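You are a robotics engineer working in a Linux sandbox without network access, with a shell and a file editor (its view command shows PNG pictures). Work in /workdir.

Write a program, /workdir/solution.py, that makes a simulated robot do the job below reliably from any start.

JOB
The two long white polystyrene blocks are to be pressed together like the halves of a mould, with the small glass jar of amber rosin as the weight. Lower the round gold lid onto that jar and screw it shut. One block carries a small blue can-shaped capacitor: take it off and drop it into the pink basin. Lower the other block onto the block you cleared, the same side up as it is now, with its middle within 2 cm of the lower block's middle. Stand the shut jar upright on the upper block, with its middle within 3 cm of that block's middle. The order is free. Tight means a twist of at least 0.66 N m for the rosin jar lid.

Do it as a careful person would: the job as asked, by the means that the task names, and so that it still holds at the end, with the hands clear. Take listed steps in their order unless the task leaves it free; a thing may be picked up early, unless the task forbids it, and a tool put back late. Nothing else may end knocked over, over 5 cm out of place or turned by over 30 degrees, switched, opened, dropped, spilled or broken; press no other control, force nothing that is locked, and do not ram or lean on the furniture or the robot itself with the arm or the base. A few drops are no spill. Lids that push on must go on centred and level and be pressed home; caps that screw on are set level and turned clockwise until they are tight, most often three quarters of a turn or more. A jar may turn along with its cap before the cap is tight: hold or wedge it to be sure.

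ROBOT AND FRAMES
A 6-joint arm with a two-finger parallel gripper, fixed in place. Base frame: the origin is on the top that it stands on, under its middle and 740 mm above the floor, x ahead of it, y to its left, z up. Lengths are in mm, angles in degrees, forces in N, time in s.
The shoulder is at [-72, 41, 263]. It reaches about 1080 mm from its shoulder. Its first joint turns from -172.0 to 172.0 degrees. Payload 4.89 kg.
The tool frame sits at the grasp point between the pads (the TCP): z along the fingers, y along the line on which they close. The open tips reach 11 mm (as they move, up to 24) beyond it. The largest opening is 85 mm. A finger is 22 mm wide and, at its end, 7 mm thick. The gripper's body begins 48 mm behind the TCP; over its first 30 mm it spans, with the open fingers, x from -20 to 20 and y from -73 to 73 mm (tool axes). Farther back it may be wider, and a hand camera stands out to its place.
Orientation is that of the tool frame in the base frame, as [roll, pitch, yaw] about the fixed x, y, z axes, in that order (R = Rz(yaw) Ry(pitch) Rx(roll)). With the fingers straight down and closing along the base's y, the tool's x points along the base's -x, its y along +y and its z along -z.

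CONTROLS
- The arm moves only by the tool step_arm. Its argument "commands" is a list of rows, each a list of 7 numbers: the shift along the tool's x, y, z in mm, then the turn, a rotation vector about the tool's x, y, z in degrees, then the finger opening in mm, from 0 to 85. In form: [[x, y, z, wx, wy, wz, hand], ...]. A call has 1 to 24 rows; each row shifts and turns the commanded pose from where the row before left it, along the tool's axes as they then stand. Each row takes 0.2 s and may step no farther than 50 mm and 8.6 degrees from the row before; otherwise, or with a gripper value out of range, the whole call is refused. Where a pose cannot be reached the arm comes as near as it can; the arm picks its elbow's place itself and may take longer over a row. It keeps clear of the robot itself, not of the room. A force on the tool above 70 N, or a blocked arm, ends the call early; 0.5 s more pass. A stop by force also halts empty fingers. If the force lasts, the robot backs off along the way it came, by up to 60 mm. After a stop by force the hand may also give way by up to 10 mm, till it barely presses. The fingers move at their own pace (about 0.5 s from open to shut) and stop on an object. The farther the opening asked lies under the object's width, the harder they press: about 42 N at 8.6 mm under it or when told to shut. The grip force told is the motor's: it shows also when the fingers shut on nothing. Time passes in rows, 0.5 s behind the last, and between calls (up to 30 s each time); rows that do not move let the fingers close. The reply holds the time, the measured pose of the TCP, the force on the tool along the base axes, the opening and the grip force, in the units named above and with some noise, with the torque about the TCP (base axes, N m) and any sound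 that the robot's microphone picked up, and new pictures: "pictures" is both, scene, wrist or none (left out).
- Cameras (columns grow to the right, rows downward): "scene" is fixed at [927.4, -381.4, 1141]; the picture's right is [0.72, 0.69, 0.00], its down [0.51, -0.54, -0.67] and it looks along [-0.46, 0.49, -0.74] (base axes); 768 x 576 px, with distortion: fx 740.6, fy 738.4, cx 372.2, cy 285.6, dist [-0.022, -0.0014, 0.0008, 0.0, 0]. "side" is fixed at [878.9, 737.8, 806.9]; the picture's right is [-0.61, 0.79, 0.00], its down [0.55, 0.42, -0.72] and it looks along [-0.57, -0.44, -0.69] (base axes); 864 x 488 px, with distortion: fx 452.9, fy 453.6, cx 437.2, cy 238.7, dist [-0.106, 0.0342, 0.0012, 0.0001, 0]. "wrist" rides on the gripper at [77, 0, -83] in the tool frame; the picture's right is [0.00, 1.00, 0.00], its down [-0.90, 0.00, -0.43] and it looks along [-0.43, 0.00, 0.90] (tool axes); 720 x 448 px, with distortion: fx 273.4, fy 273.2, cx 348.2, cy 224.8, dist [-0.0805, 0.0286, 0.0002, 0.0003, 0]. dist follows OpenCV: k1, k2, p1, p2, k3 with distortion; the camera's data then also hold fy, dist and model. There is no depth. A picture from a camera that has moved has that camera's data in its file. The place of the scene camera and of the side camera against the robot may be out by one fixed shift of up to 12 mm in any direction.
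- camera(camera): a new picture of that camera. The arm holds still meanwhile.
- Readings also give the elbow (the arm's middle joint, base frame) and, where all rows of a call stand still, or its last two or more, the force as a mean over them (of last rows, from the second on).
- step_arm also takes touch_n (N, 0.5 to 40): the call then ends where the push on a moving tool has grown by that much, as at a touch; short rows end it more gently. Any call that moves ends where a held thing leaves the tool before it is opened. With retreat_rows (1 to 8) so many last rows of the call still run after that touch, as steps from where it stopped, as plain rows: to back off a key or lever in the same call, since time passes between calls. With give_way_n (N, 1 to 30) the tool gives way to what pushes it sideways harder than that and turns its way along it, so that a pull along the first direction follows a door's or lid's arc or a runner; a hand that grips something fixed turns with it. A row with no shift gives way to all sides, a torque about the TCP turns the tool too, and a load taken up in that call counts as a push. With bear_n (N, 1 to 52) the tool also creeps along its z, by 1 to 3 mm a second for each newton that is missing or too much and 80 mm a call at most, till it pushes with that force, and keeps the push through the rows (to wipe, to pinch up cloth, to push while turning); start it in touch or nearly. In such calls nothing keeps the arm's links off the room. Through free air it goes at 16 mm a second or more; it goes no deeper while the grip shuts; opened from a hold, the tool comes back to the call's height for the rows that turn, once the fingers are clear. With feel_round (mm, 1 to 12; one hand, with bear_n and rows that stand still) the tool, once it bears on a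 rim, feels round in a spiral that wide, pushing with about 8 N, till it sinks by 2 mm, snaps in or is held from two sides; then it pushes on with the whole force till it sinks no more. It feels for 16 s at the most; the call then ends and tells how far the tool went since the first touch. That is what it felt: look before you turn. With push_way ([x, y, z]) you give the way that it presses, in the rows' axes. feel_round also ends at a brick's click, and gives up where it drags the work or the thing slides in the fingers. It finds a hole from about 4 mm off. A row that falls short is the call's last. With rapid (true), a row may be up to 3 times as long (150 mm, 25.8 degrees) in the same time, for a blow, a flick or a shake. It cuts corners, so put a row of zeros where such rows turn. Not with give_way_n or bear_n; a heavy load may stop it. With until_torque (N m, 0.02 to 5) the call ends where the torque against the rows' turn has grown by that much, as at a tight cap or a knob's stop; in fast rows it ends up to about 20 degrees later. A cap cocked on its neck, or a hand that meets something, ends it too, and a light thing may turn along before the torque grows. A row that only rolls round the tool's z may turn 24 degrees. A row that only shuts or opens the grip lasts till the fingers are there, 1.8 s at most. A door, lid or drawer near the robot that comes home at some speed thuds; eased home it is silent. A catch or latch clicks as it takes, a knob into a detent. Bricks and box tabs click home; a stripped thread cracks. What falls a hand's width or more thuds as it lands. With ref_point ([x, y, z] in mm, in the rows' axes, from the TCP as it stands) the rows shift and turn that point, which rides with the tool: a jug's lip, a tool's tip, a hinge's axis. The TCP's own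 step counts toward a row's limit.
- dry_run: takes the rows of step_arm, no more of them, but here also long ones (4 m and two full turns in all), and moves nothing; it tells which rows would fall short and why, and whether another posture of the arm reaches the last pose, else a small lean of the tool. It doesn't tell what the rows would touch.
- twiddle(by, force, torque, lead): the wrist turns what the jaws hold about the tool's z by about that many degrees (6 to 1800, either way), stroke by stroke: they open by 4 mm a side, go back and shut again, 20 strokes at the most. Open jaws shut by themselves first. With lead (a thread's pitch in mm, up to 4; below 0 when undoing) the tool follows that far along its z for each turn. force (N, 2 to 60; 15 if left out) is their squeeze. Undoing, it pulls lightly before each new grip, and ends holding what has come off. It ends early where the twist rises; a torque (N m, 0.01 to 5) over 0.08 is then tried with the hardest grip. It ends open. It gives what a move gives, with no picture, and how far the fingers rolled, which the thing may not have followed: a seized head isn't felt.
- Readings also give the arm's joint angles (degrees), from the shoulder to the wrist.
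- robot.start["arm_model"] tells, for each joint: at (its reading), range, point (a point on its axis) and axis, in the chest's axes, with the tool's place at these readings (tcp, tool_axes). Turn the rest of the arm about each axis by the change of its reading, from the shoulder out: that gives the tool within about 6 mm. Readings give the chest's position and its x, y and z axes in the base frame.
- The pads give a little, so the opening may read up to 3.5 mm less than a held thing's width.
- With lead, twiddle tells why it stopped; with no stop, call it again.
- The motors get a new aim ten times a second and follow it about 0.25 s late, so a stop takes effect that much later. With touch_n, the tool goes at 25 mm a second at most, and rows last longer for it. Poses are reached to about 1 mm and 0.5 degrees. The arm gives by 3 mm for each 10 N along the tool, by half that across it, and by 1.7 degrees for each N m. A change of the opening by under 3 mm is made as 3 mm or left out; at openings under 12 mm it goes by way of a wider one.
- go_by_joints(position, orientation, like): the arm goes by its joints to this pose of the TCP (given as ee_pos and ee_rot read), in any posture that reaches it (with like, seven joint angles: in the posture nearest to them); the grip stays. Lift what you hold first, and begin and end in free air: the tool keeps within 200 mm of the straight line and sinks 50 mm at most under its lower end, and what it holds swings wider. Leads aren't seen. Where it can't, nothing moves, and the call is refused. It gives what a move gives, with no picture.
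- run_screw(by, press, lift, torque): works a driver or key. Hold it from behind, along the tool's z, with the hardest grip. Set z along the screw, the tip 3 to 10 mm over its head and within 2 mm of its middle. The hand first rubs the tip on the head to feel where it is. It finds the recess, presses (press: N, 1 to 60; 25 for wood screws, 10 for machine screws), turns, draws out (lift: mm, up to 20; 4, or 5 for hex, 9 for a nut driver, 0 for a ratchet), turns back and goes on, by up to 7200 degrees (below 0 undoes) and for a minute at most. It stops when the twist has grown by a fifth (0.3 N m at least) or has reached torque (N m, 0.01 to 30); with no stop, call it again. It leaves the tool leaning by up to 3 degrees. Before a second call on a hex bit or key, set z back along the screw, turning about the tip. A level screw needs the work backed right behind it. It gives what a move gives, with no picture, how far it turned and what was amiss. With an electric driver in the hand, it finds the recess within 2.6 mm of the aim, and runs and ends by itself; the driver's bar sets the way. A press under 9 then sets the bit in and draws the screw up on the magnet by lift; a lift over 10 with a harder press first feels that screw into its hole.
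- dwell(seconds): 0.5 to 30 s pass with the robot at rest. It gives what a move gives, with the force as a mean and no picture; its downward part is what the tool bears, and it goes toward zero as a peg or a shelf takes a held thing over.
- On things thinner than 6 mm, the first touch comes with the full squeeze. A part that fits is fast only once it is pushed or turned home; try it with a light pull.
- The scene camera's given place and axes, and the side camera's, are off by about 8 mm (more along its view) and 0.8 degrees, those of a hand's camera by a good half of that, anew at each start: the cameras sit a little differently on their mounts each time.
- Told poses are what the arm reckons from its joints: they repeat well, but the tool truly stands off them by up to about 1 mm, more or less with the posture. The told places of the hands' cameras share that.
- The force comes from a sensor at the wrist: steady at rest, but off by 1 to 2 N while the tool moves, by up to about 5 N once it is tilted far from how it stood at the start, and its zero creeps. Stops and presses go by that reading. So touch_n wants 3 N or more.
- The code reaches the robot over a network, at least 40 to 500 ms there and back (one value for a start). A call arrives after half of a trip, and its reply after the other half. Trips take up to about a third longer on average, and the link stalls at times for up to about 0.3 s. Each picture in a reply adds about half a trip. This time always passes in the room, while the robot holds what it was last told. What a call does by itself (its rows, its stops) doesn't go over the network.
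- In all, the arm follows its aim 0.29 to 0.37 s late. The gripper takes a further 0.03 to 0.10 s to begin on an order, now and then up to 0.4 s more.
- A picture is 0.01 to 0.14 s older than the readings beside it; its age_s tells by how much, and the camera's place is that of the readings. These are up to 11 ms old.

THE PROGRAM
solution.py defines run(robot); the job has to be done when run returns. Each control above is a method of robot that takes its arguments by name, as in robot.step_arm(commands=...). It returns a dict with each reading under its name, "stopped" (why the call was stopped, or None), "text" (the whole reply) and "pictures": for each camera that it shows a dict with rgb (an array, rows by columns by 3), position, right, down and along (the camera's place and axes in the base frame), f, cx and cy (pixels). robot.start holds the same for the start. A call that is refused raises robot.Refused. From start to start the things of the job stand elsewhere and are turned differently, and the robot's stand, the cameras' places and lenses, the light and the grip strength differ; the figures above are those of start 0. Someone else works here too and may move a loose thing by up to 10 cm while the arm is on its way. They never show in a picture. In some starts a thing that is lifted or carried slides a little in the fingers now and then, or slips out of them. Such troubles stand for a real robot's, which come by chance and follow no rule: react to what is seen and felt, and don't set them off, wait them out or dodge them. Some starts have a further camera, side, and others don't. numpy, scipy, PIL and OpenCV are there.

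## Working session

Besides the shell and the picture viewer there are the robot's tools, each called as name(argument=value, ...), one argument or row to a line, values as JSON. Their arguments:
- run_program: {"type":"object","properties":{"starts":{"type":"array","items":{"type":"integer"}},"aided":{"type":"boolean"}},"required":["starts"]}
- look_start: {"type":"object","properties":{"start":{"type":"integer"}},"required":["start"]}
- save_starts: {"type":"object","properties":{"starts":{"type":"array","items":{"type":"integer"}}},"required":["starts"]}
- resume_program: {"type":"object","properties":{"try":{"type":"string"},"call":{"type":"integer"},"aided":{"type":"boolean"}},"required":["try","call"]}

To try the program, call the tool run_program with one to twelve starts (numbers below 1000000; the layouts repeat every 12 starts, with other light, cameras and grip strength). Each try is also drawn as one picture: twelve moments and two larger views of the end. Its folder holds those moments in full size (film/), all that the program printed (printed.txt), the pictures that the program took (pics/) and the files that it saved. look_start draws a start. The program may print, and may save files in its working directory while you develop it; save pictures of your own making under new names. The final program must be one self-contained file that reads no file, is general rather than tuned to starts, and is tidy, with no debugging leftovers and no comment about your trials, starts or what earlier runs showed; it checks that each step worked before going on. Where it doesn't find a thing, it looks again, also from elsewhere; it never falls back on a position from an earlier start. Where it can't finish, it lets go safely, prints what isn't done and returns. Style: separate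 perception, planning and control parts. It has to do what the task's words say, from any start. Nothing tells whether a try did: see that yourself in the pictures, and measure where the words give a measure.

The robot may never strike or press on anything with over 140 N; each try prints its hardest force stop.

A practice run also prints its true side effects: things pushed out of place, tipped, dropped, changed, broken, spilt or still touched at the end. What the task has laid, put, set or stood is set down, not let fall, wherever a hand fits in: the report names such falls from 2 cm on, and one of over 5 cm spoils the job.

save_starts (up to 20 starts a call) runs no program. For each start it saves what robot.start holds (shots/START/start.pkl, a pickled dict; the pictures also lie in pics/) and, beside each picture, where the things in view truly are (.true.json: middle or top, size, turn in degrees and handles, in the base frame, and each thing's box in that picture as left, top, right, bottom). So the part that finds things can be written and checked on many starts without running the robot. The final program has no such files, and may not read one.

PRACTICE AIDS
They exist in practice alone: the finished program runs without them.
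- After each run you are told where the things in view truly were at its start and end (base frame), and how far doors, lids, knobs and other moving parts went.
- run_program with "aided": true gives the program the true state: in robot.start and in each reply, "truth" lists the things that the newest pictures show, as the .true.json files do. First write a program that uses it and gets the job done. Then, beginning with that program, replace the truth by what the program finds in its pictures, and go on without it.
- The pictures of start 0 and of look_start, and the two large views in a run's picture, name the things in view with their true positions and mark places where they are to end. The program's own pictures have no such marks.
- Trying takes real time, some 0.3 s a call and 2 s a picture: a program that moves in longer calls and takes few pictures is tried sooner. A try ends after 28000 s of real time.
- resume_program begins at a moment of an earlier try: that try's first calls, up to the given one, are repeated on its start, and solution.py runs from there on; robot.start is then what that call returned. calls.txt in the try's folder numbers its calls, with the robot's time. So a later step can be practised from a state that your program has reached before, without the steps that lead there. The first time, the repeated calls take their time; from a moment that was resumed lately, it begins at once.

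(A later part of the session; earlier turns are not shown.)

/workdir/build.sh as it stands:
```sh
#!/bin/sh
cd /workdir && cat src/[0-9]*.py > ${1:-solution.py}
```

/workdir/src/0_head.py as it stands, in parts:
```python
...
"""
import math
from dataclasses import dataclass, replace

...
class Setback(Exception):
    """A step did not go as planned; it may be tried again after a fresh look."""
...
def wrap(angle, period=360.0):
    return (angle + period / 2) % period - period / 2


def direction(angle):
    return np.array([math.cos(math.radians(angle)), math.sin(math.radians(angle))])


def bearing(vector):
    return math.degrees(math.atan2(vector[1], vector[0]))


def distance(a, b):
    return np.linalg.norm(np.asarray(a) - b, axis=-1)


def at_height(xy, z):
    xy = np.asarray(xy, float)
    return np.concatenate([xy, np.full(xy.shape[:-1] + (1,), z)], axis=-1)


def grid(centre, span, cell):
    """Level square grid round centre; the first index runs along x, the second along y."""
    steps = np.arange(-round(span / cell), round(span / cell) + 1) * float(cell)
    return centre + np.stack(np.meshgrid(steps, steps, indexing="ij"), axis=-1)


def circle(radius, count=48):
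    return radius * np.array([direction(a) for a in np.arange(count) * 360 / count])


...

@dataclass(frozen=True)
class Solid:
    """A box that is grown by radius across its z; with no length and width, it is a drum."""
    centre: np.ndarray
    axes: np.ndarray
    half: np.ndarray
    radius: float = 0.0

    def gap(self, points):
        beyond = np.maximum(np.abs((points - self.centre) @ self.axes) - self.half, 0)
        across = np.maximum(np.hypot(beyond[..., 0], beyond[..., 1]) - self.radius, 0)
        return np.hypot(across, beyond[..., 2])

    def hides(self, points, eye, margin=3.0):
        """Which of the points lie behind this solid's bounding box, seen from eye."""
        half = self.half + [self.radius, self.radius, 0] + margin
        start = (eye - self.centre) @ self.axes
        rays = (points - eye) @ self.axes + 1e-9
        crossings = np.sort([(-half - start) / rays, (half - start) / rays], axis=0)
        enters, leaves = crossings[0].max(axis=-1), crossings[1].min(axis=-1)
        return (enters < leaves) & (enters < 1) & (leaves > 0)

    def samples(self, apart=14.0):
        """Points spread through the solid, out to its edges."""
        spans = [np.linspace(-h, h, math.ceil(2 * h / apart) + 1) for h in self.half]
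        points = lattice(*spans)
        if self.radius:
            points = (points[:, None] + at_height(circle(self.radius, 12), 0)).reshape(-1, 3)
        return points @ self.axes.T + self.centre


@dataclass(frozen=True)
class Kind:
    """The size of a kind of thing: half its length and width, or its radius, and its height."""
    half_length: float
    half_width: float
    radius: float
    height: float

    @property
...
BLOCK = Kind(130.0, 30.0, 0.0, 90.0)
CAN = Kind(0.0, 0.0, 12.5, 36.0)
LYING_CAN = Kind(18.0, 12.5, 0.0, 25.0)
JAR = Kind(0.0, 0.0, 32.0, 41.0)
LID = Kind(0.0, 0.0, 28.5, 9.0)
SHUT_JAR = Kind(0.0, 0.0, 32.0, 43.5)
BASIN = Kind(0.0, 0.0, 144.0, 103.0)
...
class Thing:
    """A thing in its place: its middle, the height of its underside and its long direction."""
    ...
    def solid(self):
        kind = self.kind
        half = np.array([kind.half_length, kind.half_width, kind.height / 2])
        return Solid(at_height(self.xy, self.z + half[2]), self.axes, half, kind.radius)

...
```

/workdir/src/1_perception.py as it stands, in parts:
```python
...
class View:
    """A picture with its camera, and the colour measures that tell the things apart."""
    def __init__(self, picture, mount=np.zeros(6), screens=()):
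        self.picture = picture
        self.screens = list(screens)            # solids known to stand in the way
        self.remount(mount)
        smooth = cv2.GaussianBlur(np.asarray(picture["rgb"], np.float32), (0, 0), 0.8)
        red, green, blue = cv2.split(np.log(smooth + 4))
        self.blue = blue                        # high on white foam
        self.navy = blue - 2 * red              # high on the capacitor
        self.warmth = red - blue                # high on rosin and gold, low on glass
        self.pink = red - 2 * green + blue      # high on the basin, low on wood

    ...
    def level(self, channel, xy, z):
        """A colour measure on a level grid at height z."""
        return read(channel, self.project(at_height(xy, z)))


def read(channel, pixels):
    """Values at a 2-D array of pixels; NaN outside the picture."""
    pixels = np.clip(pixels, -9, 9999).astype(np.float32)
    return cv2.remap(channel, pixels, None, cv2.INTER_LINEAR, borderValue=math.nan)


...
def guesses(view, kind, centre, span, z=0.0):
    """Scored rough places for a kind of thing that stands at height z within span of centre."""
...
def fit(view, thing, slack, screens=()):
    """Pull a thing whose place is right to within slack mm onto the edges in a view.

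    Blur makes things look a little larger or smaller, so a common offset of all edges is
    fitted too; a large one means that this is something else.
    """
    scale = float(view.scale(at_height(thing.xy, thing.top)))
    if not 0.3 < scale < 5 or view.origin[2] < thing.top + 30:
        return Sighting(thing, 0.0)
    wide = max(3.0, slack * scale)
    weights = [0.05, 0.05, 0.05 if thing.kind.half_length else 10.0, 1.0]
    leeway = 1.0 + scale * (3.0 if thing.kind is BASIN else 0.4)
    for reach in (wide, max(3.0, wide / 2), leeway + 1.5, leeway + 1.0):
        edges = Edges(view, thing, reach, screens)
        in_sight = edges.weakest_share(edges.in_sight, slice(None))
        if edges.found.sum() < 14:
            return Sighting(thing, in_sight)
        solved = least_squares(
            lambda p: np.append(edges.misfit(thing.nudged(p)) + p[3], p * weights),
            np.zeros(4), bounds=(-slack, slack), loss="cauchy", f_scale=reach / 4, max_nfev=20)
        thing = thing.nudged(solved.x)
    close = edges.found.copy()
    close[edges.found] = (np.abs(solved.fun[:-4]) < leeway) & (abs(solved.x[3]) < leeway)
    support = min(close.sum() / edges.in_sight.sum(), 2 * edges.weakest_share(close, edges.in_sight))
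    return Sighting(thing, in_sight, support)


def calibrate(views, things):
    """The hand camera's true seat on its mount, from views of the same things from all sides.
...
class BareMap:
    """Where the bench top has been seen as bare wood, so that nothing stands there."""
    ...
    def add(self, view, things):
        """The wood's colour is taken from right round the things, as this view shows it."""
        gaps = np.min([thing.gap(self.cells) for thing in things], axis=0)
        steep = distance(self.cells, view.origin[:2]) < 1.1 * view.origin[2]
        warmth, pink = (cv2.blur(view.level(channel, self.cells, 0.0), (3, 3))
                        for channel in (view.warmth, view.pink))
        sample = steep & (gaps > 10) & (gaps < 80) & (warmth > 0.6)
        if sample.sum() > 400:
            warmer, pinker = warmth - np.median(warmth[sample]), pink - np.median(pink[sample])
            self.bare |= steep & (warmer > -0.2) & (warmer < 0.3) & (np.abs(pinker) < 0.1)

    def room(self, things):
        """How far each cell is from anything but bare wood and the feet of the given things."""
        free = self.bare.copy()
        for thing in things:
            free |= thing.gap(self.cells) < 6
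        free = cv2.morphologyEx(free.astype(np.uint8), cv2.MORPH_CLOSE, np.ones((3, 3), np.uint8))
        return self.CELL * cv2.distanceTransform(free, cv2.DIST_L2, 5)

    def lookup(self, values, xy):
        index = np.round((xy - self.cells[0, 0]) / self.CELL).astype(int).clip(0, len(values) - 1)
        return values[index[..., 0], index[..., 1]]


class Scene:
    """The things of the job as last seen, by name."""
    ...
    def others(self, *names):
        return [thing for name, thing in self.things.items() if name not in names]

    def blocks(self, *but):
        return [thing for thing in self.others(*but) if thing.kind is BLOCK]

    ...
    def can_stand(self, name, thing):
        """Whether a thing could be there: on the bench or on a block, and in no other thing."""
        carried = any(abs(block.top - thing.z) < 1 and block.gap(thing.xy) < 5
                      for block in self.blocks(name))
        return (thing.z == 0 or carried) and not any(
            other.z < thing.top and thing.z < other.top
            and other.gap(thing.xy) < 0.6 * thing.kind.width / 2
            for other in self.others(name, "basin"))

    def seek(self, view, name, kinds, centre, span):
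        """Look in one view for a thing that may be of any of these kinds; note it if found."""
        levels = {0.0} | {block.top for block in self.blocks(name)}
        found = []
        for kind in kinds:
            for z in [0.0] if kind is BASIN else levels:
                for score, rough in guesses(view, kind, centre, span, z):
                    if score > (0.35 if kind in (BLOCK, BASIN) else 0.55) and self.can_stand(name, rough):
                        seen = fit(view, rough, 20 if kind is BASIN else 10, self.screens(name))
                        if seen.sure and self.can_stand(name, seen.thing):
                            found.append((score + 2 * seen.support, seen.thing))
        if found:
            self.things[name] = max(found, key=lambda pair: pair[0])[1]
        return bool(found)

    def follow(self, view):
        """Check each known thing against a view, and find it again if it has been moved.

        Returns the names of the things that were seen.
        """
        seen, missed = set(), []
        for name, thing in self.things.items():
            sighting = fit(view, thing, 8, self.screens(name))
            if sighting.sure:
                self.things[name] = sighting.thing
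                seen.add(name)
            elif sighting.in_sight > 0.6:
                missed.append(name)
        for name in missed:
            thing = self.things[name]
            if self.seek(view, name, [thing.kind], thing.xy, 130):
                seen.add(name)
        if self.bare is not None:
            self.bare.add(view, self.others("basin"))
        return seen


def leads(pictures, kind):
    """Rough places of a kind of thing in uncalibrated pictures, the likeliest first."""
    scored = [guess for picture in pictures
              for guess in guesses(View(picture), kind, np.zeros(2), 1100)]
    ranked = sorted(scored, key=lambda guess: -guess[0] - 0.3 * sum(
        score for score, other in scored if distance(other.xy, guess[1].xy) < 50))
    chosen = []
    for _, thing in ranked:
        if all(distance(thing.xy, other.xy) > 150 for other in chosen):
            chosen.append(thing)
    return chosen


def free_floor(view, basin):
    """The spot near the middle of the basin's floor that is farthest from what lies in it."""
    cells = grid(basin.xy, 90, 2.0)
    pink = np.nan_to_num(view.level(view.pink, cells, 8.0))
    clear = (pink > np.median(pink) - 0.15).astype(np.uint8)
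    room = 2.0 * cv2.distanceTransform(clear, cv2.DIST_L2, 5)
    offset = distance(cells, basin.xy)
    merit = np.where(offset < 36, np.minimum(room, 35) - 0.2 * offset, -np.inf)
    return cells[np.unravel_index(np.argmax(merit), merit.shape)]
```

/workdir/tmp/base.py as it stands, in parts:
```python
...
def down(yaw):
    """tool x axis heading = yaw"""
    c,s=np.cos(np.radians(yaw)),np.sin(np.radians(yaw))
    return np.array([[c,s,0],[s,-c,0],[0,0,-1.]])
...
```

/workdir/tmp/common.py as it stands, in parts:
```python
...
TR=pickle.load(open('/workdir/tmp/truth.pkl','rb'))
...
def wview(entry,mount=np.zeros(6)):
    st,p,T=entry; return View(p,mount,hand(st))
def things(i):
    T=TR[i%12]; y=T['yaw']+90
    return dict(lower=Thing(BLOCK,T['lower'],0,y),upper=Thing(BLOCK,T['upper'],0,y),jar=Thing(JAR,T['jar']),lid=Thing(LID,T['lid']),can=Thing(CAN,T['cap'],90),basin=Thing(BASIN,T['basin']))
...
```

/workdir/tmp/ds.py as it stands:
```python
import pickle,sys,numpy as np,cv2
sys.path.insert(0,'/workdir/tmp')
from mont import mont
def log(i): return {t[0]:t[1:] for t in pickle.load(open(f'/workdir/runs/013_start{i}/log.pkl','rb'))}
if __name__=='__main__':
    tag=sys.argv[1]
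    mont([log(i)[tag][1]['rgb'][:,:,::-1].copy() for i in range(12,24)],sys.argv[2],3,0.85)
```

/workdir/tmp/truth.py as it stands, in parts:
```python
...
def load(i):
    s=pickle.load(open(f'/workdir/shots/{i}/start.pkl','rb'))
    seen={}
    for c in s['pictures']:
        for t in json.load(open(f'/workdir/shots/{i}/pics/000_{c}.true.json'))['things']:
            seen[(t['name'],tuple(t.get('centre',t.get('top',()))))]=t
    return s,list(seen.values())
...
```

View /workdir/tmp/a.png

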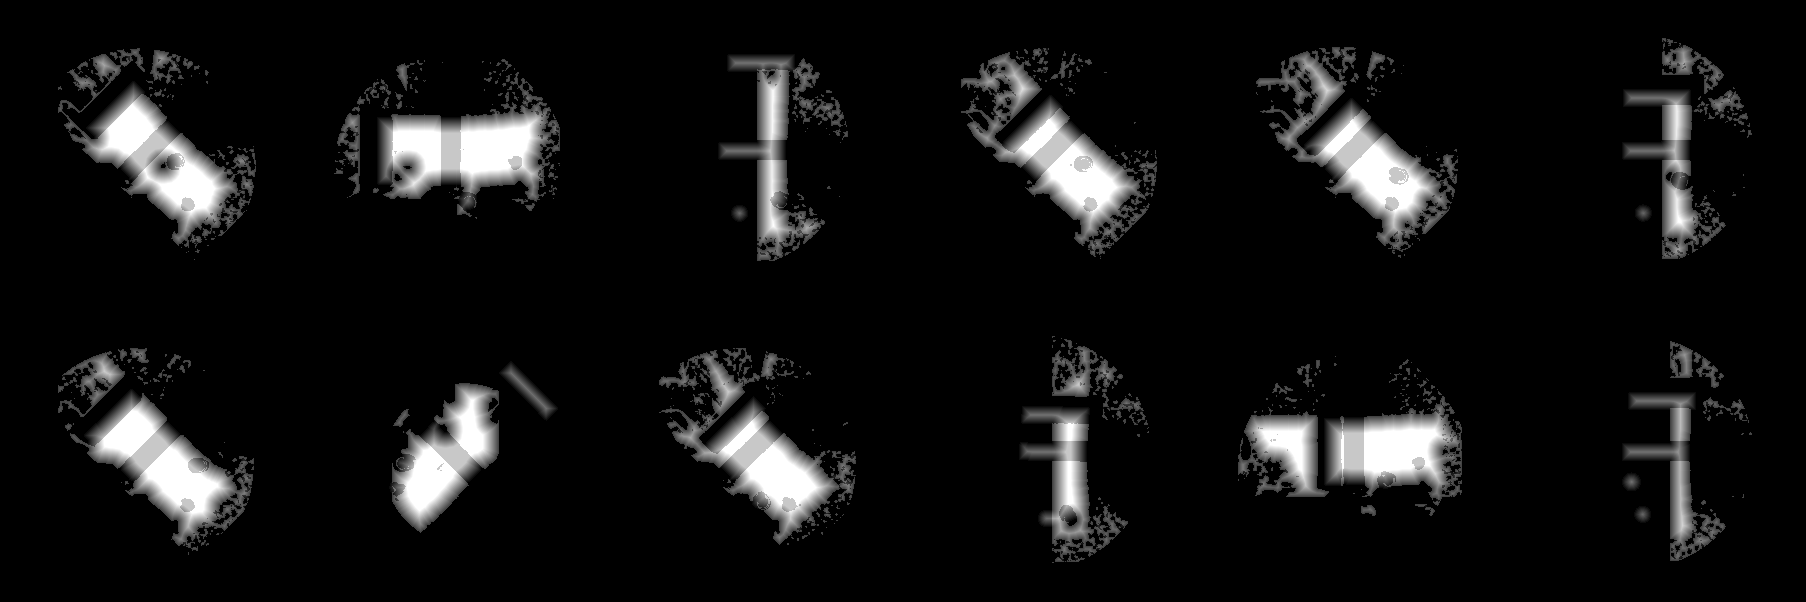

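```bash
cd /workdir && python3 - <<'E'
s=open('src/1_perception.py').read()
s=s.replace("""        warmth, pink = (cv2.blur(view.level(channel, self.cells, 0.0), (3, 3))
                        for channel in (view.warmth, view.pink))
        sample = steep & (gaps > 10) & (gaps < 80) & (warmth > 0.6)
        if sample.sum() > 400:
            warmer, pinker = warmth - np.median(warmth[sample]), pink - np.median(pink[sample])
            self.bare |= steep & (warmer > -0.2) & (warmer < 0.3) & (np.abs(pinker) < 0.1)
""","""        colours = [cv2.GaussianBlur(view.level(channel, self.cells, 0.0), (5, 5), 1.0)
                   for channel in (view.warmth, view.pink, view.blue + view.warmth)]
        sample = steep & (gaps > 10) & (gaps < 80) & (colours[0] > 0.6)
        if sample.sum() > 400:
            warmer, pinker, brighter = (colour - np.median(colour[sample]) for colour in colours)
            self.bare |= (steep & (warmer > -0.2) & (warmer < 0.35) & (np.abs(pinker) < 0.1)
                          & (brighter > -0.3 - 4 * np.clip(warmer, 0, 0.12)))
""")
s=s.replace("""    if not 0.3 < scale < 5 or view.origin[2] < thing.top + 30:
""","""    if scale > 5 or distance(thing.xy, view.origin[:2]) > 1.4 * (view.origin[2] - thing.top):
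""")
open('src/1_perception.py','w').write(s)
E
cd tmp && python3 t_scene.py | cut -c1-170
```

```text
12 lower@over90 upper@over90 can@over90 jar@over90 lid@over90 basin@basin [-30.0 -18.0] 3s
13 lower@over90 upper@over90 can@over90 lid@over90 jar@over0 basin@basin [-10.0 -34.0] 3s
14 lower@over90 upper@over90 can@over90 jar@over90 lid@over90 basin@basin [-32.0 +12.0] 3s
15 lower@over90 upper@over90 can@over90 jar@over90 lid@over90 basin@basin [-30.0 -18.0] 3s
16 lower@over90 upper@over90 can@over90 jar@over90 lid@over90 basin@basin [-30.0 -18.0] 3s
17 lower@over90 upper@over90 can@over90 jar@over90 lid@over90 basin@basin [-34.0 +10.0] 3s
18 lower@over90 upper@over90 can@over90 jar@over90 lid@over90 basin@basin [-30.0 -18.0] 3s
19 lower@over90 upper@over90 can@over90 jar@over90 lid@over90 basin@basin [-16.0 +32.0] 3s
20 lower@over90 upper@over90 can@over90 jar@over90 lid@over90 [jump lid@cap270 8] [jump lid@far 8] basin@basin [-32.0 -16.0] 3s
21 lower@over90 upper@over90 can@over90 jar@over90 lid@over90 [jump lid@cap270 31] basin@basin [-34.0  +8.0][jump lid@lid 27]  3s
22 lower@over90 upper@over90 can@over90 jar@over90 lid@over90 basin@basin [-12.0 -32.0] 3s
23 lower@over90 upper@over90 can@over90 jar@over90 lid@over90 basin@basin [-34.0 +10.0] 3s
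```

View /workdir/tmp/a.png

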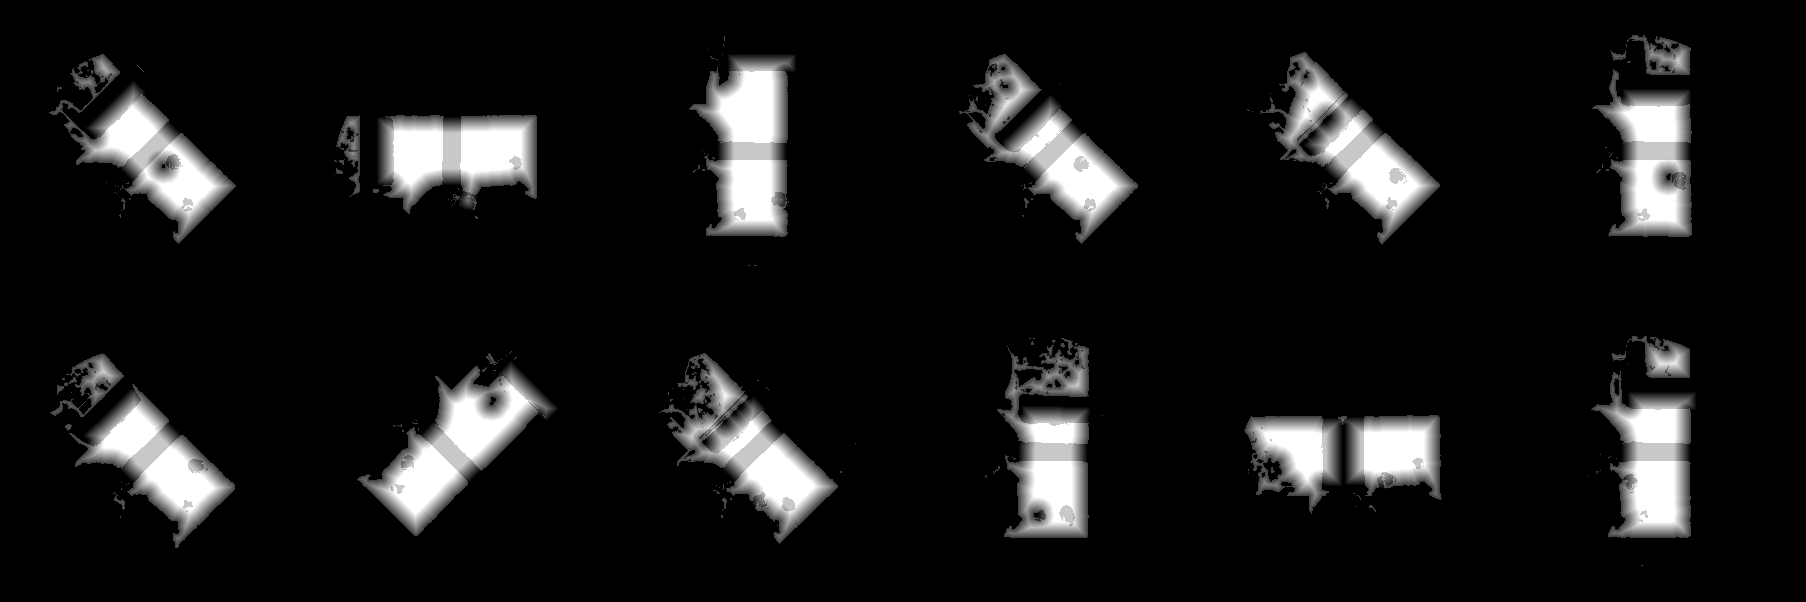

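```bash
cd /workdir && python3 - <<'E'
s=open('src/1_perception.py').read()
old=s[s.index("    def room(self, things):"):s.index("    def lookup(")]
new='''    def room(self, things):
        """How far each cell is from anything but bare wood, the given things and their shadows."""
        gaps = np.min([thing.gap(self.cells) for thing in things], axis=0)
        free = (self.bare | (gaps < 6)).astype(np.uint8)
        free = cv2.morphologyEx(free, cv2.MORPH_CLOSE, np.ones((3, 3), np.uint8))
        _, patches = cv2.connectedComponents(1 - free)
        free[~np.isin(patches, patches[gaps > 40])] = 1
        return self.CELL * cv2.distanceTransform(free, cv2.DIST_L2, 5)

'''
s=s.replace(old,new)
old=s[s.index("    def seek(self"):s.index("    def follow(self")]
new='''    def seek(self, views, name, kinds, centre, span):
        """Note the place on which the views agree best, for a thing of any of these kinds."""
        levels = {0.0} | {block.top for block in self.blocks(name)}
        screens, found = self.screens(name), []
        for view, kind, z in itertools.product(views, kinds, levels):
            least, slack = (0.35, 16) if kind in (BLOCK, BASIN) else (0.55, 10)
            for score, rough in guesses(view, kind, centre, span, z):
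                if score > least and self.can_stand(name, rough):
                    seen = fit(view, rough, slack, screens)
                    if seen.sure and self.can_stand(name, seen.thing):
                        found.append((score + 2 * seen.support, view, seen.thing))

        def agreement(entry):
            return sum(max((merit for merit, source, thing in found
                            if source is view and distance(thing.xy, entry[2].xy) < 12), default=0)
                       for view in views) + entry[0]

        if found:
            self.things[name] = max(found, key=agreement)[2]
        return bool(found)

'''
s=s.replace(old,new).replace("self.seek(view, name, [thing.kind], thing.xy, 130)","self.seek([view], name, [thing.kind], thing.xy, 130)")
s=s.replace('''        return (thing.z == 0 or carried) and not any(''','''        return (thing.z == 0 or carried and thing.kind is not BASIN) and not any(''')
old=s[s.index("def free_floor("):]
new='''def basin_contents(view, basin):
    """The area that things cover in the basin, and the middling spot farthest from them."""
    cell = 2.0
    cells = grid(basin.xy, 90, cell)
    offset = distance(cells, basin.xy)
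    pink = np.nan_to_num(view.level(view.pink, cells, 10.0))
    clear = pink > np.median(pink) - 0.17
    room = cell * cv2.distanceTransform(clear.astype(np.uint8), cv2.DIST_L2, 5)
    merit = np.where(offset < 36, np.minimum(room, 35) - 0.2 * offset, -np.inf)
    spot = cells[np.unravel_index(np.argmax(merit), merit.shape)]
    return cell ** 2 * np.sum(~clear & (offset < 90)), spot


'''
s=s.replace(old,new)
open('src/1_perception.py','w').write(s)
s=open('src/0_head.py').read()
s=s.replace("import math\n","import itertools\nimport math\n")
s=s.replace('''def distance(a, b):''','''def turned(vector, angle):
    return vector[0] * direction(angle) + vector[1] * direction(angle + 90)


def distance(a, b):''')
s+='''@dataclass(frozen=True)
class Pose:
    """The tool with its fingers down: its camera points to heading, its tips swing there by lean."""
    xy: np.ndarray
    z: float
    heading: float
    lean: float = 0.0

    @property
    def point(self):
        return at_height(self.xy, self.z)

    @property
    def axes(self):
        return Rotation.from_euler("ZXY", [self.heading, 180, self.lean], degrees=True).as_matrix()

    def raised(self, lift):
        return replace(self, z=self.z + lift)


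PAD_HALF_WIDTH = 11.0


def tip_reach(opening):
    """How far the fingertips reach beyond the TCP; they swing on links as they open."""
    return math.sqrt(57.0 ** 2 - (opening / 2 - 6) ** 2) - 32.8


def hand_solids(pose, opening):
    """The pads, the fingers' knees, the knuckles, the body and, last, the camera."""
    tip, axes = tip_reach(opening), pose.axes
    parts = [((0, side * (opening / 2 + 4), tip - 19), (PAD_HALF_WIDTH, 4, 19)) for side in (-1, 1)]
    parts += [((0, side * (opening / 2 + 12), tip - 50), (14, 14, 12)) for side in (-1, 1)]
    parts += [((0, 0, -63), (20, 73, 15)), ((-7, 0, -130), (47, 40, 50)),
              ((73, 0, -98), (33, 24, 22))]
    return [Solid(pose.point + axes @ centre, axes, np.array(half, float)) for centre, half in parts]


'''
open('src/0_head.py','w').write(s)
E
cat > src/2_planning.py <<'E'
# ======================================================================================
# Planning
# ======================================================================================

class Reach:
    """What the arm can reach, and the ways between poses that keep it in one posture."""
    SIDE_STEP, ARM, WRIST, TOOL = 133.5, 817.0, 100.0, 242.0
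    ROLL_LIMIT, NEAREST = 165.0, 260.0

    def __init__(self, start):
        joints = np.array(start["arm_model"]["point"]) + start["chest position"]
        self.foot, self.shoulder_height = joints[0, :2], joints[1, 2]

    def solve(self, pose):
        """The angles of the first and the last joint, and how much farther the arm could stretch."""
        x, y, z = pose.axes.T
        wrist = pose.point - self.TOOL * z - at_height(self.foot, self.shoulder_height)
        aside = math.asin(self.SIDE_STEP / max(distance(wrist[:2], 0), self.SIDE_STEP))
        swing = bearing(wrist) - math.degrees(aside)
        link = np.cross(z, at_height(direction(swing + 90), 0))
        link /= distance(link, 0)
        forearm_end = wrist - self.WRIST * link
        stretch = math.hypot(forearm_end[:2] @ direction(swing), forearm_end[2])
        return swing, bearing([-link @ x, link @ y]), self.ARM - stretch

    def roll(self, pose):
        return self.solve(pose)[1]

    def allows(self, pose, spare=28.0):
        _, roll, left = self.solve(pose)
        return (left >= spare and abs(roll) <= self.ROLL_LIMIT
                and distance(pose.xy, self.foot) > self.NEAREST)

    def rolled_to(self, pose, roll):
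        """The same upright pose, with the last joint at this angle."""
        return replace(pose, heading=self.solve(pose)[0] + 180 - roll)

    def drawn_in(self, pose, spare=20.0):
        """The pose, brought towards the arm's foot as far as needed to be reached."""
        inward = direction(bearing(self.foot - pose.xy))
        for _ in range(6):
            pose = replace(pose, xy=pose.xy + inward * max(0.0, spare - self.solve(pose)[2]))
        return pose

    def route(self, start, goal, step):
        """Poses from start to goal, in an arc round the foot, without winding the wrist up."""
        (swing_a, roll_a, spare_a), (swing_b, roll_b, spare_b) = self.solve(start), self.solve(goal)
        turn = swing_b - swing_a - (roll_b - roll_a)
        turn += wrap(goal.heading - start.heading - turn)
        ends = np.array([[distance(pose.xy, self.foot), bearing(pose.xy - self.foot), pose.z,
                          heading, pose.lean]
                         for pose, heading in ((start, start.heading), (goal, start.heading + turn))])
        span = ends[1] - ends[0]
        length = math.hypot(span[0], math.radians(span[1]) * ends[:, 0].max(), span[2])
        count = max(1, math.ceil(length / step), math.ceil(math.hypot(span[3], span[4]) / 8))
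        return [self.drawn_in(Pose(self.foot + radius * direction(angle), *rest),
                              min(spare_a, spare_b, 20.0))
                for radius, angle, *rest in np.linspace(*ends, count + 1)[1:]]


@dataclass(frozen=True)
class Grip:
    """How a kind of thing is taken."""
    tips: float         # height of the shut fingertips over its underside
    openings: tuple     # openings to come down with, the preferred one first
    hover: float        # how far over the grasp the last look is taken


GRIPS = {
    CAN: Grip(8.0, (55.0, 42.0), 70.0),
    LYING_CAN: Grip(3.0, (50.0, 38.0), 100.0),
    JAR: Grip(6.0, (84.0, 76.0), 100.0),
    SHUT_JAR: Grip(6.0, (84.0, 76.0), 120.0),
    LID: Grip(0.3, (68.0, 64.0), 95.0),
    BLOCK: Grip(56.0, (82.0, 74.0, 68.0), 175.0),
}


@dataclass(frozen=True)
class Hold:
    """A thing in the hand: where it stood, and the hand's pose, when it was gripped."""
    name: str
    thing: Thing
    pose: Pose
    opening: float      # the opening that lets it go

    def offset(self, heading):
        return turned(self.thing.xy - self.pose.xy, heading - self.pose.heading)

    def thing_at(self, pose):
        return Thing(self.thing.kind, pose.xy + self.offset(pose.heading),
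                     self.thing.z + pose.z - self.pose.z,
                     self.thing.yaw + pose.heading - self.pose.heading)

    def pose_for(self, xy, z, heading):
        """The hand's pose that puts the thing's underside at xy and z."""
        return Pose(xy - self.offset(heading), self.pose.z + z - self.thing.z, heading, self.pose.lean)


def hand_points(pose, opening):
    return np.vstack([solid.samples() for solid in hand_solids(pose, opening)])


class Planner:
    """Chooses grasps, spots and travel heights that keep clear of all that the scene holds."""
    CLUTTER_HEIGHT = 70.0       # allowed for over parts of the bench that are not bare
    TRAVEL_MARGIN = 18.0

    def __init__(self, scene, reach):
        self.scene, self.reach = scene, reach

    def room(self):
        return self.scene.bare.room(self.scene.others("basin"))

    def merit(self, pose, opening, name, room):
        """How well the hand fits in at a pose; None if it would touch something."""
        if not self.reach.allows(pose):
            return None
        points = hand_points(pose, opening)
        gap = min((thing.solid.gap(points).min() for thing in self.scene.others(name)
                   if thing.top > points[:, 2].min() + 1), default=99.0)
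        if gap < 4:
            return None
        low = points[points[:, 2] < self.CLUTTER_HEIGHT, :2]
        bare = np.minimum(self.scene.bare.lookup(room, low), 12).mean() if len(low) else 12
        return min(gap, 25) + bare

    def grasps(self, thing, lean):
        """Every way to take a thing at this lean, as (pose, opening, cost)."""
        grip = GRIPS[thing.kind]
        z = (thing.z + grip.tips + tip_reach(thing.kind.width) * math.cos(math.radians(lean))
             + PAD_HALF_WIDTH * abs(math.sin(math.radians(lean))))
        headings = (thing.yaw, thing.yaw + 180) if thing.kind.half_length else range(0, 360, 15)
        shifts = (0, -35, 35, -70, 70) if thing.kind is BLOCK else (0,)
        for heading, shift, (rank, opening) in itertools.product(
                headings, shifts, enumerate(grip.openings)):
            pose = Pose(thing.xy + shift * direction(thing.yaw), z, heading, lean)
            yield pose, opening, 5 * rank + 0.3 * abs(shift) + 0.02 * abs(self.reach.roll(pose))

    def grasp(self, name, failed=()):
        """The best pose and opening for taking a thing, leaning only as far as the reach needs."""
        thing, room = self.scene.things[name], self.room()
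        for size in (0, 10, 15, 20, 25, 30):
            options = []
            for lean in {size, -size}:
                for pose, opening, cost in self.grasps(thing, lean):
                    merit = self.merit(pose, opening, name, room)
                    if merit is not None:
                        cost += 30 * sum(distance(pose.xy, other.xy) < 15
                                         and abs(wrap(pose.heading - other.heading, 180)) < 35
                                         for other in failed)
                        options.append((merit - cost, pose, opening))
            if options:
                return max(options, key=lambda option: option[0])[1:]
        raise Setback(f"there is no room to grip the {name}")

    def release(self, hold, xy, z, headings=range(0, 360, 15)):
        """The best pose for letting a held thing go with its underside at xy and z."""
        room, options = self.room(), []
        for heading in headings:
            pose = hold.pose_for(xy, z, heading)
            merit = self.merit(pose, hold.opening, hold.name, room)
            if merit is not None:
                turn = abs(self.reach.roll(pose) - self.reach.roll(hold.pose))
                options.append((merit - 0.02 * turn, pose))
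        if not options:
            raise Setback(f"there is no room to set the {hold.name} down")
        return max(options, key=lambda option: option[0])[1]

    def slack(self, name, kind, xy, turning):
        """By how much spots on the bench exceed what a thing needs to be worked on there.

        It needs bare wood under it, an upright hand over it and room for the fingers; for
        turning, also room for the hand to go all the way round.
        """
        hand = hand_points(Pose(np.zeros(2), SHUT_JAR.height, 0.0), 72.0)
        radius = distance(xy, self.reach.foot)
        own = [self.scene.things[name]] if name in self.scene.things else []
        room = self.scene.bare.room(self.scene.others("basin", name) + own)
        slacks = [self.scene.bare.lookup(room, xy) - kind.radius - (16 if turning else 6),
                  self.reach.ARM + 65 - radius, radius - self.reach.NEAREST - 100]
        for other in self.scene.others(name):
            level_with = hand[hand[:, 2] < other.top + 10, :2] if turning else hand[:0, :2]
            needed = distance(level_with, 0).max(initial=kind.radius + 14) + 6
            slacks.append(other.gap(xy) - needed)
        return np.min(slacks, axis=0)

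    def free_spot(self, name, kind, near, turning):
        """A spot close to near where a thing can be worked on."""
        cells = self.scene.bare.cells
        slack = self.slack(name, kind, cells, turning)
        merit = np.where(slack > 2, np.minimum(slack, 20) - 0.1 * distance(cells, near), -np.inf)
        if not np.isfinite(merit.max()):
            raise Setback(f"there is no free spot for the {name}")
        return cells[np.unravel_index(np.argmax(merit), merit.shape)]

    def travel_height(self, start, goal, opening, hold):
        """The lowest height of the TCP at which the hand and its load clear all on their way."""
        room = None if self.scene.bare is None else self.room()
        height = 0.0
        for pose in [start] + self.reach.route(start, goal, 20):
            pose = replace(pose, z=0.0)
            points = hand_points(pose, opening)
            if hold:
                points = np.vstack([points, hold.thing_at(pose).solid.samples()])
            under = np.full(len(points), self.CLUTTER_HEIGHT)
            if room is not None:
                under[self.scene.bare.lookup(room, points[:, :2]) > 4] = 0.0
            for thing in self.scene.things.values():
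                near = thing.gap(points[:, :2]) < self.TRAVEL_MARGIN
                under[near] = np.maximum(under[near], thing.top)
            height = max(height, np.max(under - points[:, 2]) + self.TRAVEL_MARGIN)
        return height

    def viewpoint(self, xy, z, heading=None):
        """An upright pose over xy, or as near as the arm gets; by default it looks outwards."""
        pose = self.reach.drawn_in(Pose(np.asarray(xy, float), z, 0.0), 35)
        roll = 0.0 if heading is None else self.reach.roll(replace(pose, heading=heading))
        return self.reach.rolled_to(pose, np.clip(roll, -155, 155))

    def calibration_poses(self, block):
        """Views of a block from two heights and three sides; the last looks past it, outwards."""
        inward = bearing(self.reach.foot - block.xy)
        across = inward + wrap(block.yaw + 90 - inward, 180)
        return [self.viewpoint(block.xy - out * direction(across), z, across + turn)
                for turn, z, out in ((90, 340, 0), (90, 235, 0), (0, 340, 0), (-90, 235, 0),
                                     (-90, 300, 90), (0, 240, 70))]


E
cat > src/3_control.py <<'E'
# ======================================================================================
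# Control
# ======================================================================================

class Arm:
    """Moves the tool by rows and tells what it feels."""
    SQUEEZE = 9.0       # opening asked under a thing's width for the full grip

    def __init__(self, robot, reach):
        self.robot, self.reach = robot, reach
        self.state = robot.start
        self.order = min(85.0, robot.start["opening"])

    @property
    def axes(self):
        return Rotation.from_euler("xyz", self.state["ee_rot"], degrees=True).as_matrix()

    @property
    def pose(self):
        _, y, z = self.axes.T
        heading = bearing(y) + 90
        lean = math.degrees(math.asin(z[:2] @ direction(heading)))
        return Pose(np.array(self.state["ee_pos"][:2]), self.state["ee_pos"][2], heading, lean)

    @property
    def opening(self):
        return float(np.clip(self.state["opening"], 0, 85))

    def holds(self, kind):
        return -4 < self.opening - kind.width < 3 and self.state["grasp_force"] > 8

    def picture(self, camera):
        return self.robot.camera(camera=camera)["pictures"][camera]

    def send(self, rows, **options):
        """Run rows until one is stopped; returns why, or None."""
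        for first in range(0, len(rows), 24):
            commands = [[float(value) for value in row] for row in rows[first:first + 24]]
            try:
                self.state = self.robot.step_arm(commands=commands, **options)
            except self.robot.Refused as refusal:
                raise Setback(f"a move was refused: {refusal}") from refusal
            if self.state["stopped"]:
                return self.state["stopped"]
        return None

    def rows_through(self, poses):
        point, axes, rows = self.pose.point, self.axes, []
        for pose in poses:
            turn = Rotation.from_matrix(axes.T @ pose.axes).as_rotvec(degrees=True)
            parts = max(1, math.ceil(distance(pose.point, point) / 49), math.ceil(distance(turn, 0) / 8.5))
            for _ in range(parts):
                rows.append([*(axes.T @ (pose.point - point)) / parts, *turn / parts, self.order])
                axes = axes @ Rotation.from_rotvec(turn / parts, degrees=True).as_matrix()
            point = pose.point
        return rows

    def move(self, *waypoints, step=40.0):
        """Go through free air."""
        poses = [self.pose]
        for waypoint in waypoints:
            poses += self.reach.route(poses[-1], waypoint, step)
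        stopped = self.send(self.rows_through(poses[1:]))
        if stopped:
            raise Setback(f"a move was cut short ({stopped})")

    def settle(self, goal, within=0.5):
        """Take up what a move has left over."""
        for _ in range(3):
            if distance(self.pose.point, goal.point) < within:
                return
            self.move(goal, step=5.0)
        if distance(self.pose.point, goal.point) > 4:
            raise Setback("the arm did not reach its pose")

    def feel_down(self, goal, force=4.0):
        """Go down to goal, slowly at the end; returns whether something was touched first."""
        start = self.pose
        slow = goal.raised(min(9.0, start.z - goal.z))
        poses = self.reach.route(start, slow, 5.0) + self.reach.route(slow, goal, 1.5)
        return bool(self.send(self.rows_through(poses), touch_n=force))

    def rise(self, lift, step=20.0):
        self.move(self.pose.raised(lift), step=step)

    def rest(self, rows=3, **options):
        return self.send([[0, 0, 0, 0, 0, 0, self.order]] * rows, **options)

    def set_opening(self, opening):
        if abs(opening - self.order) > 0.1 or abs(opening - self.opening) > 3:
            self.order = opening
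            self.rest(3)

    def grip(self, kind):
        self.set_opening(kind.width - self.SQUEEZE)
        return self.holds(kind)

    def run_down(self, degrees):
        """Turn a gripped lid clockwise under a press; returns whether it came up against its seat."""
        self.rest(4, bear_n=25)
        rows = [[0, 0, 0, 0, 0, 10, self.order]] * int(degrees / 10)
        seated = "torque grew" in (self.send(rows, bear_n=25, until_torque=0.17) or "")
        self.unload()
        return seated

    def unload(self):
        """Back off until the tool no longer presses."""
        for _ in range(4):
            press = self.state["contact_force"][2]
            if press < 6:
                return
            self.send([[0, 0, -press / 5, 0, 0, 0, self.order]] * 2)

    def press_and_twist(self, depth, torque):
        """With the fingertips on a lid, press harder and harder while turning clockwise.

        The press holds the jar still on the bench. The fingers keep closing, or their tips would
        fold under it. Returns whether the twist reached torque, and whether the press had to
        be stopped.
        """
        self.rest(8, bear_n=30)
        shifts = [depth / 4] * 3 + [depth / 20] * 5 + [0] * 2
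        turns = [0, 3, 6] + [6] * 7
        rows = [[0, 0, shift, 0, 0, turn, self.order - 3 * (row + 1)]
                for row, (shift, turn) in enumerate(zip(shifts, turns))]
        stopped = self.send(rows, until_torque=torque) or ""
        print("twist", depth, self.state["ee_pos"], self.state["contact_force"], self.state["torque"], self.opening, stopped[:90])
        self.order = self.opening
        self.unload()
        tight = "torque grew" in stopped
        return tight, bool(stopped) and not tight


E
cat > src/4_job.py <<'E'
# ======================================================================================
# The job
# ======================================================================================

LOWER, UPPER, CAPACITOR = "lower block", "upper block", "capacitor"
OVERVIEW_HEIGHT = 340.0
TIGHT_TORQUE = 0.74         # asked of the wrist, with a margin over the 0.66 that counts as tight
RESTING_LID = 35.4          # height of the lid's underside when it lies on the jar's neck


class Job:
    """The steps of the job; each looks first, so that it can be taken up again after a setback."""

    def __init__(self, robot):
        self.robot = robot
        self.reach = Reach(robot.start)
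        self.arm = Arm(robot, self.reach)
        self.scene = Scene()
        self.things = self.scene.things
        self.planner = Planner(self.scene, self.reach)
        self.kinds = {LOWER: [BLOCK], UPPER: [BLOCK], CAPACITOR: [CAN, LYING_CAN],
                      "jar": [JAR], "lid": [LID], "basin": [BASIN]}
        self.last_seen = {}         # where to begin the search for a thing that is lost
        self.failed_grasps = []
        self.hold = None
        self.litter = None          # area covered in the basin before the capacitor went in

    # ---- moving and looking ----------------------------------------------------------

    def travel(self, goal):
        """Go up, across and down to a pose in free air."""
        start = self.arm.pose
        waypoints = [goal]
        if distance(start.xy, goal.xy) > 6 or abs(wrap(start.heading - goal.heading)) > 4:
            height = self.planner.travel_height(start, goal, self.arm.opening, self.hold)
            if not self.hold:
                height += 25
            waypoints = [self.reach.drawn_in(replace(start, z=height), 8)] * (height > start.z)
            waypoints += [replace(goal, z=height)] * (height > goal.z) + [goal]
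        self.arm.move(*waypoints, step=30.0 if self.hold else 45.0)
        self.check_hold()

    def view(self):
        screens = hand_solids(self.arm.pose, self.arm.opening)[:5]
        if self.hold:
            screens.append(self.hold.thing_at(self.arm.pose).solid)
        return View(self.arm.picture("wrist"), self.scene.mount, screens)

    def lose(self, name, xy):
        self.things.pop(name, None)
        self.last_seen[name] = xy

    def search_poses(self, name):
        """Where to look for a thing: where it was, where the fixed cameras put it, then all round."""
        if name in self.last_seen:
            pose = self.planner.viewpoint(self.last_seen[name], 280.0)
            yield from (pose, self.reach.rolled_to(pose, 110.0))
        known = [thing.xy for thing in self.scene.blocks()]
        cameras = [camera for camera in self.robot.start["pictures"] if camera != "wrist"]
        pictures = [self.arm.picture(camera) for camera in cameras + ["wrist"]]
        places = [lead.xy for lead in leads(pictures, self.kinds[name][0])
                  if not known or 100 < min(distance(known, lead.xy)) < 600][:3]
        centre = known[0] if known else np.array(self.robot.start["ee_pos"][:2])
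        for xy in places + [centre] + list(centre + circle(270.0, 6)):
            if distance(xy, self.reach.foot) > self.reach.NEAREST + 30:
                yield self.planner.viewpoint(xy, OVERVIEW_HEIGHT)

    def search(self, name):
        for pose in self.search_poses(name):
            self.travel(pose)
            view = self.view()
            self.scene.follow(view)
            if self.scene.seek([view], name, self.kinds[name], pose.xy, 400):
                return
        raise Setback(f"the {name} is nowhere to be seen")

    def examine(self, name, vantage):
        """See a thing from the pose that vantage gives for it, following it if it was moved."""
        for _ in range(5):
            if name not in self.things:
                self.search(name)
            before = self.things[name]
            self.travel(vantage(before))
            view = self.view()
            if name not in self.scene.follow(view):
                self.lose(name, before.xy)
            elif (distance(self.things[name].xy, before.xy) < 10
                  and abs(wrap(self.things[name].yaw - before.yaw, 180)) < 8):
                return view
        raise Setback(f"the {name} could not be seen clearly")

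    def examine_from_above(self, name, height, heading=None):
        return self.examine(name, lambda thing: self.planner.viewpoint(
            thing.xy, thing.top + height, heading))

    # ---- taking and setting down -----------------------------------------------------

    def check_hold(self):
        if self.hold and not self.arm.holds(self.hold.thing.kind):
            name, self.hold = self.hold.name, None
            self.lose(name, self.arm.pose.xy)
            raise Setback(f"the {name} slipped out of the fingers")

    def take(self, name):
        """Look at a thing from just over it, come down round it and grip it."""
        def hover(thing):
            return self.planner.grasp(name, self.failed_grasps)[0].raised(GRIPS[thing.kind].hover)

        self.arm.set_opening(85.0)
        self.examine(name, hover)
        thing = self.things[name]
        pose, opening = self.planner.grasp(name, self.failed_grasps)
        self.arm.order = opening
        self.travel(pose.raised(thing.kind.height - GRIPS[thing.kind].tips + 25))
        self.arm.settle(replace(pose, z=self.arm.pose.z), 1.0)
        if thing.kind is LID:
            blocked = self.reach_round_lid(pose, opening)
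        else:
            blocked = self.arm.feel_down(pose)
        if blocked or not self.arm.grip(thing.kind):
            self.failed_grasps.append(pose)
            self.arm.set_opening(opening)
            raise Setback(f"the fingers did not get round the {name}")
        pose = self.arm.pose
        along = direction(pose.heading)
        centred = replace(thing, xy=pose.xy + along * (along @ (thing.xy - pose.xy)))
        if thing.kind.half_length:
            centred = replace(centred, yaw=pose.heading)
        self.hold = Hold(name, centred, pose, opening)
        del self.things[name]

    def reach_round_lid(self, pose, opening):
        """The lid is so flat that the tips must find the bench; returns whether they were blocked."""
        swing = tip_reach(LID.width) - tip_reach(opening) + GRIPS[LID].tips
        touched = self.arm.feel_down(pose.raised(-swing - 3))
        if self.arm.pose.z > pose.z - swing + 3.5:
            return True
        self.arm.rise(swing if touched else swing + 3)
        return False

    def lower_onto(self, pose, early=10.0, force=5.0):
        """Carry the held thing over pose and lower it until it is borne."""
        self.travel(pose.raised(early + 8))
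        self.arm.settle(pose.raised(early + 8))
        touched = self.arm.feel_down(pose.raised(-4), force)
        self.check_hold()
        if not touched or self.arm.pose.z > pose.z + early:
            raise Setback(f"the {self.hold.name} did not come to rest where it should")

    def let_go(self, z):
        """Open the fingers on a thing that now stands at height z, and lift them clear of it."""
        hold, self.hold = self.hold, None
        self.things[hold.name] = replace(hold.thing_at(self.arm.pose), z=z)
        self.arm.set_opening(hold.opening)
        self.arm.rise(hold.thing.kind.height - GRIPS[hold.thing.kind].tips + 30)

    def set_down(self, xy, z, headings=range(0, 360, 15)):
        self.lower_onto(self.planner.release(self.hold, xy, z, headings))
        self.let_go(z)

    def shift_to_free_spot(self, name, turning):
        self.take(name)
        thing = self.hold.thing
        self.set_down(self.planner.free_spot(name, thing.kind, thing.xy, turning), 0.0)

    def free_hand(self):
        """Put back what is held, or set it down where it is, and lift the hand clear."""
        self.arm.unload()
        if self.hold:
            try:
                self.arm.rest()
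                self.check_hold()
                hold = self.hold
                self.arm.rise(15)
                self.lower_onto(hold.pose, early=25.0)
                self.let_go(hold.thing.z)
            except Setback:
                if self.hold:
                    hold, self.hold = self.hold, None
                    self.arm.feel_down(replace(self.arm.pose, z=hold.pose.z - hold.thing.z - 3))
                    self.arm.set_opening(hold.opening)
                    self.lose(hold.name, self.arm.pose.xy)
        pose = self.arm.pose
        if pose.z < 270:
            self.arm.move(self.reach.drawn_in(replace(pose, z=270.0), 8))

    # ---- the steps -------------------------------------------------------------------

    def survey(self):
        """Find the things, and find from them how the hand camera truly sits."""
        self.arm.set_opening(85.0)
        for name in (LOWER, UPPER):
            if name not in self.things:
                if not self.scene.seek([self.view()], name, [BLOCK], self.arm.pose.xy, 400):
                    self.search(name)
        for _ in range(2):
            view = self.examine_from_above(LOWER, 200.0)
            if self.scene.seek([view], CAPACITOR, [CAN], self.things[LOWER].xy, 135):
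                if self.things[CAPACITOR].z and self.things[LOWER].gap(self.things[CAPACITOR].xy) < 5:
                    break
                del self.things[CAPACITOR]
            self.things[LOWER], self.things[UPPER] = self.things[UPPER], self.things[LOWER]
        else:
            raise Setback("neither block shows the capacitor")

        views = []
        for pose in self.planner.calibration_poses(self.things[LOWER]):
            self.travel(pose)
            views.append(self.view())
            self.scene.follow(views[-1])
        for name in ("jar", "lid"):
            self.scene.seek(views, name, self.kinds[name], self.things[LOWER].xy, 450)
        mount, agreement = calibrate(views, self.scene.others(CAPACITOR, "basin"))
        print("mount", mount, agreement, self.things)
        if agreement < 0.8:
            raise Setback("the views of the things do not agree")
        self.scene.mount = mount
        self.scene.bare = BareMap(self.things[LOWER].xy)
        for view in views:
            self.scene.follow(view)
        for name in ("jar", "lid", "basin"):
            if name not in self.things:
                self.search(name)

    def look_into_basin(self):
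        """The hand camera faces the blocks, away from whatever stands behind the basin."""
        def vantage(basin):
            heading = bearing(self.scene.blocks()[0].xy - basin.xy)
            return self.planner.viewpoint(basin.xy - 25 * direction(heading), 300.0, heading)

        view = self.examine("basin", vantage)
        return basin_contents(view, self.things["basin"])

    def clear_block(self):
        """Take the capacitor off its block and drop it into the basin from low down."""
        if CAPACITOR in self.things or self.litter is None:
            self.litter, spot = self.look_into_basin()
        else:
            litter, spot = self.look_into_basin()
            if litter > self.litter + 200:
                return
        basin, heading = self.things["basin"], self.arm.pose.heading
        self.take(CAPACITOR)
        self.travel(self.hold.pose_for(basin.xy, BASIN.height + 60, heading))
        self.scene.follow(self.view())
        spot = spot + self.things["basin"].xy - basin.xy
        pose = self.hold.pose_for(spot, 18.0, heading)
        self.travel(pose.raised(BASIN.height))
        self.arm.feel_down(pose)
        self.check_hold()
        self.hold = None
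        self.arm.set_opening(CAN.width + 14)
        self.arm.rise(BASIN.height + 40, 40.0)
        self.arm.order = 85.0
        self.last_seen[CAPACITOR] = spot
        litter = self.look_into_basin()[0]
        print("litter", self.litter, litter)
        if litter < self.litter + 200:
            raise Setback("the capacitor is not to be seen in the basin")

    def has_room(self, name, turning):
        thing = self.things[name]
        return thing.z == 0 and self.planner.slack(name, thing.kind, thing.xy, turning) > -4

    def make_room(self, name, turning):
        """Bring a thing to where the upright hand can work on it, unless it is there already."""
        for _ in range(3):
            self.examine_from_above(name, 170.0)
            if self.has_room(name, turning):
                return
            self.shift_to_free_spot(name, turning)
        raise Setback(f"the {name} has no room round it")

    def put_lid_on(self):
        """Lower the lid onto the jar's neck and keep hold of it."""
        self.make_room("jar", turning=True)
        if self.planner.grasp("lid")[0].lean if "lid" in self.things else False:
            self.shift_to_free_spot("lid", turning=False)
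        self.take("lid")
        if abs(self.hold.pose.lean) > 3:
            raise Setback("the lid is out of the upright hand's reach")

        def overhead(jar):
            pose = self.reach.rolled_to(Pose(jar.xy, 125.0, 0.0), -100.0)
            return replace(pose, xy=jar.xy - 77 * direction(pose.heading))

        self.examine("jar", overhead)
        if not self.has_room("jar", turning=True):
            raise Setback("the jar has been moved to where it cannot be shut")
        jar = self.things["jar"]
        pose = self.hold.pose_for(jar.xy, RESTING_LID, self.arm.pose.heading)
        self.lower_onto(pose, early=6.0, force=4.0)
        print("lid on", self.arm.pose, pose)
        self.hold = None
        self.kinds["jar"] = [SHUT_JAR]
        self.things["jar"] = replace(jar, kind=SHUT_JAR)

    def screw_down(self):
        """Turn the gripped lid, stroke by stroke, until it meets its seat; then let go of it."""
        for _ in range(4):
            before = self.arm.pose
            seated = self.arm.run_down(min(240.0, 160.0 - self.reach.roll(before)))
            print("run down", seated, wrap(before.heading - self.arm.pose.heading), self.arm.pose)
            self.arm.set_opening(GRIPS[LID].openings[0])
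            if seated:
                return
            self.arm.move(self.reach.rolled_to(self.arm.pose.raised(1.0), -120.0))
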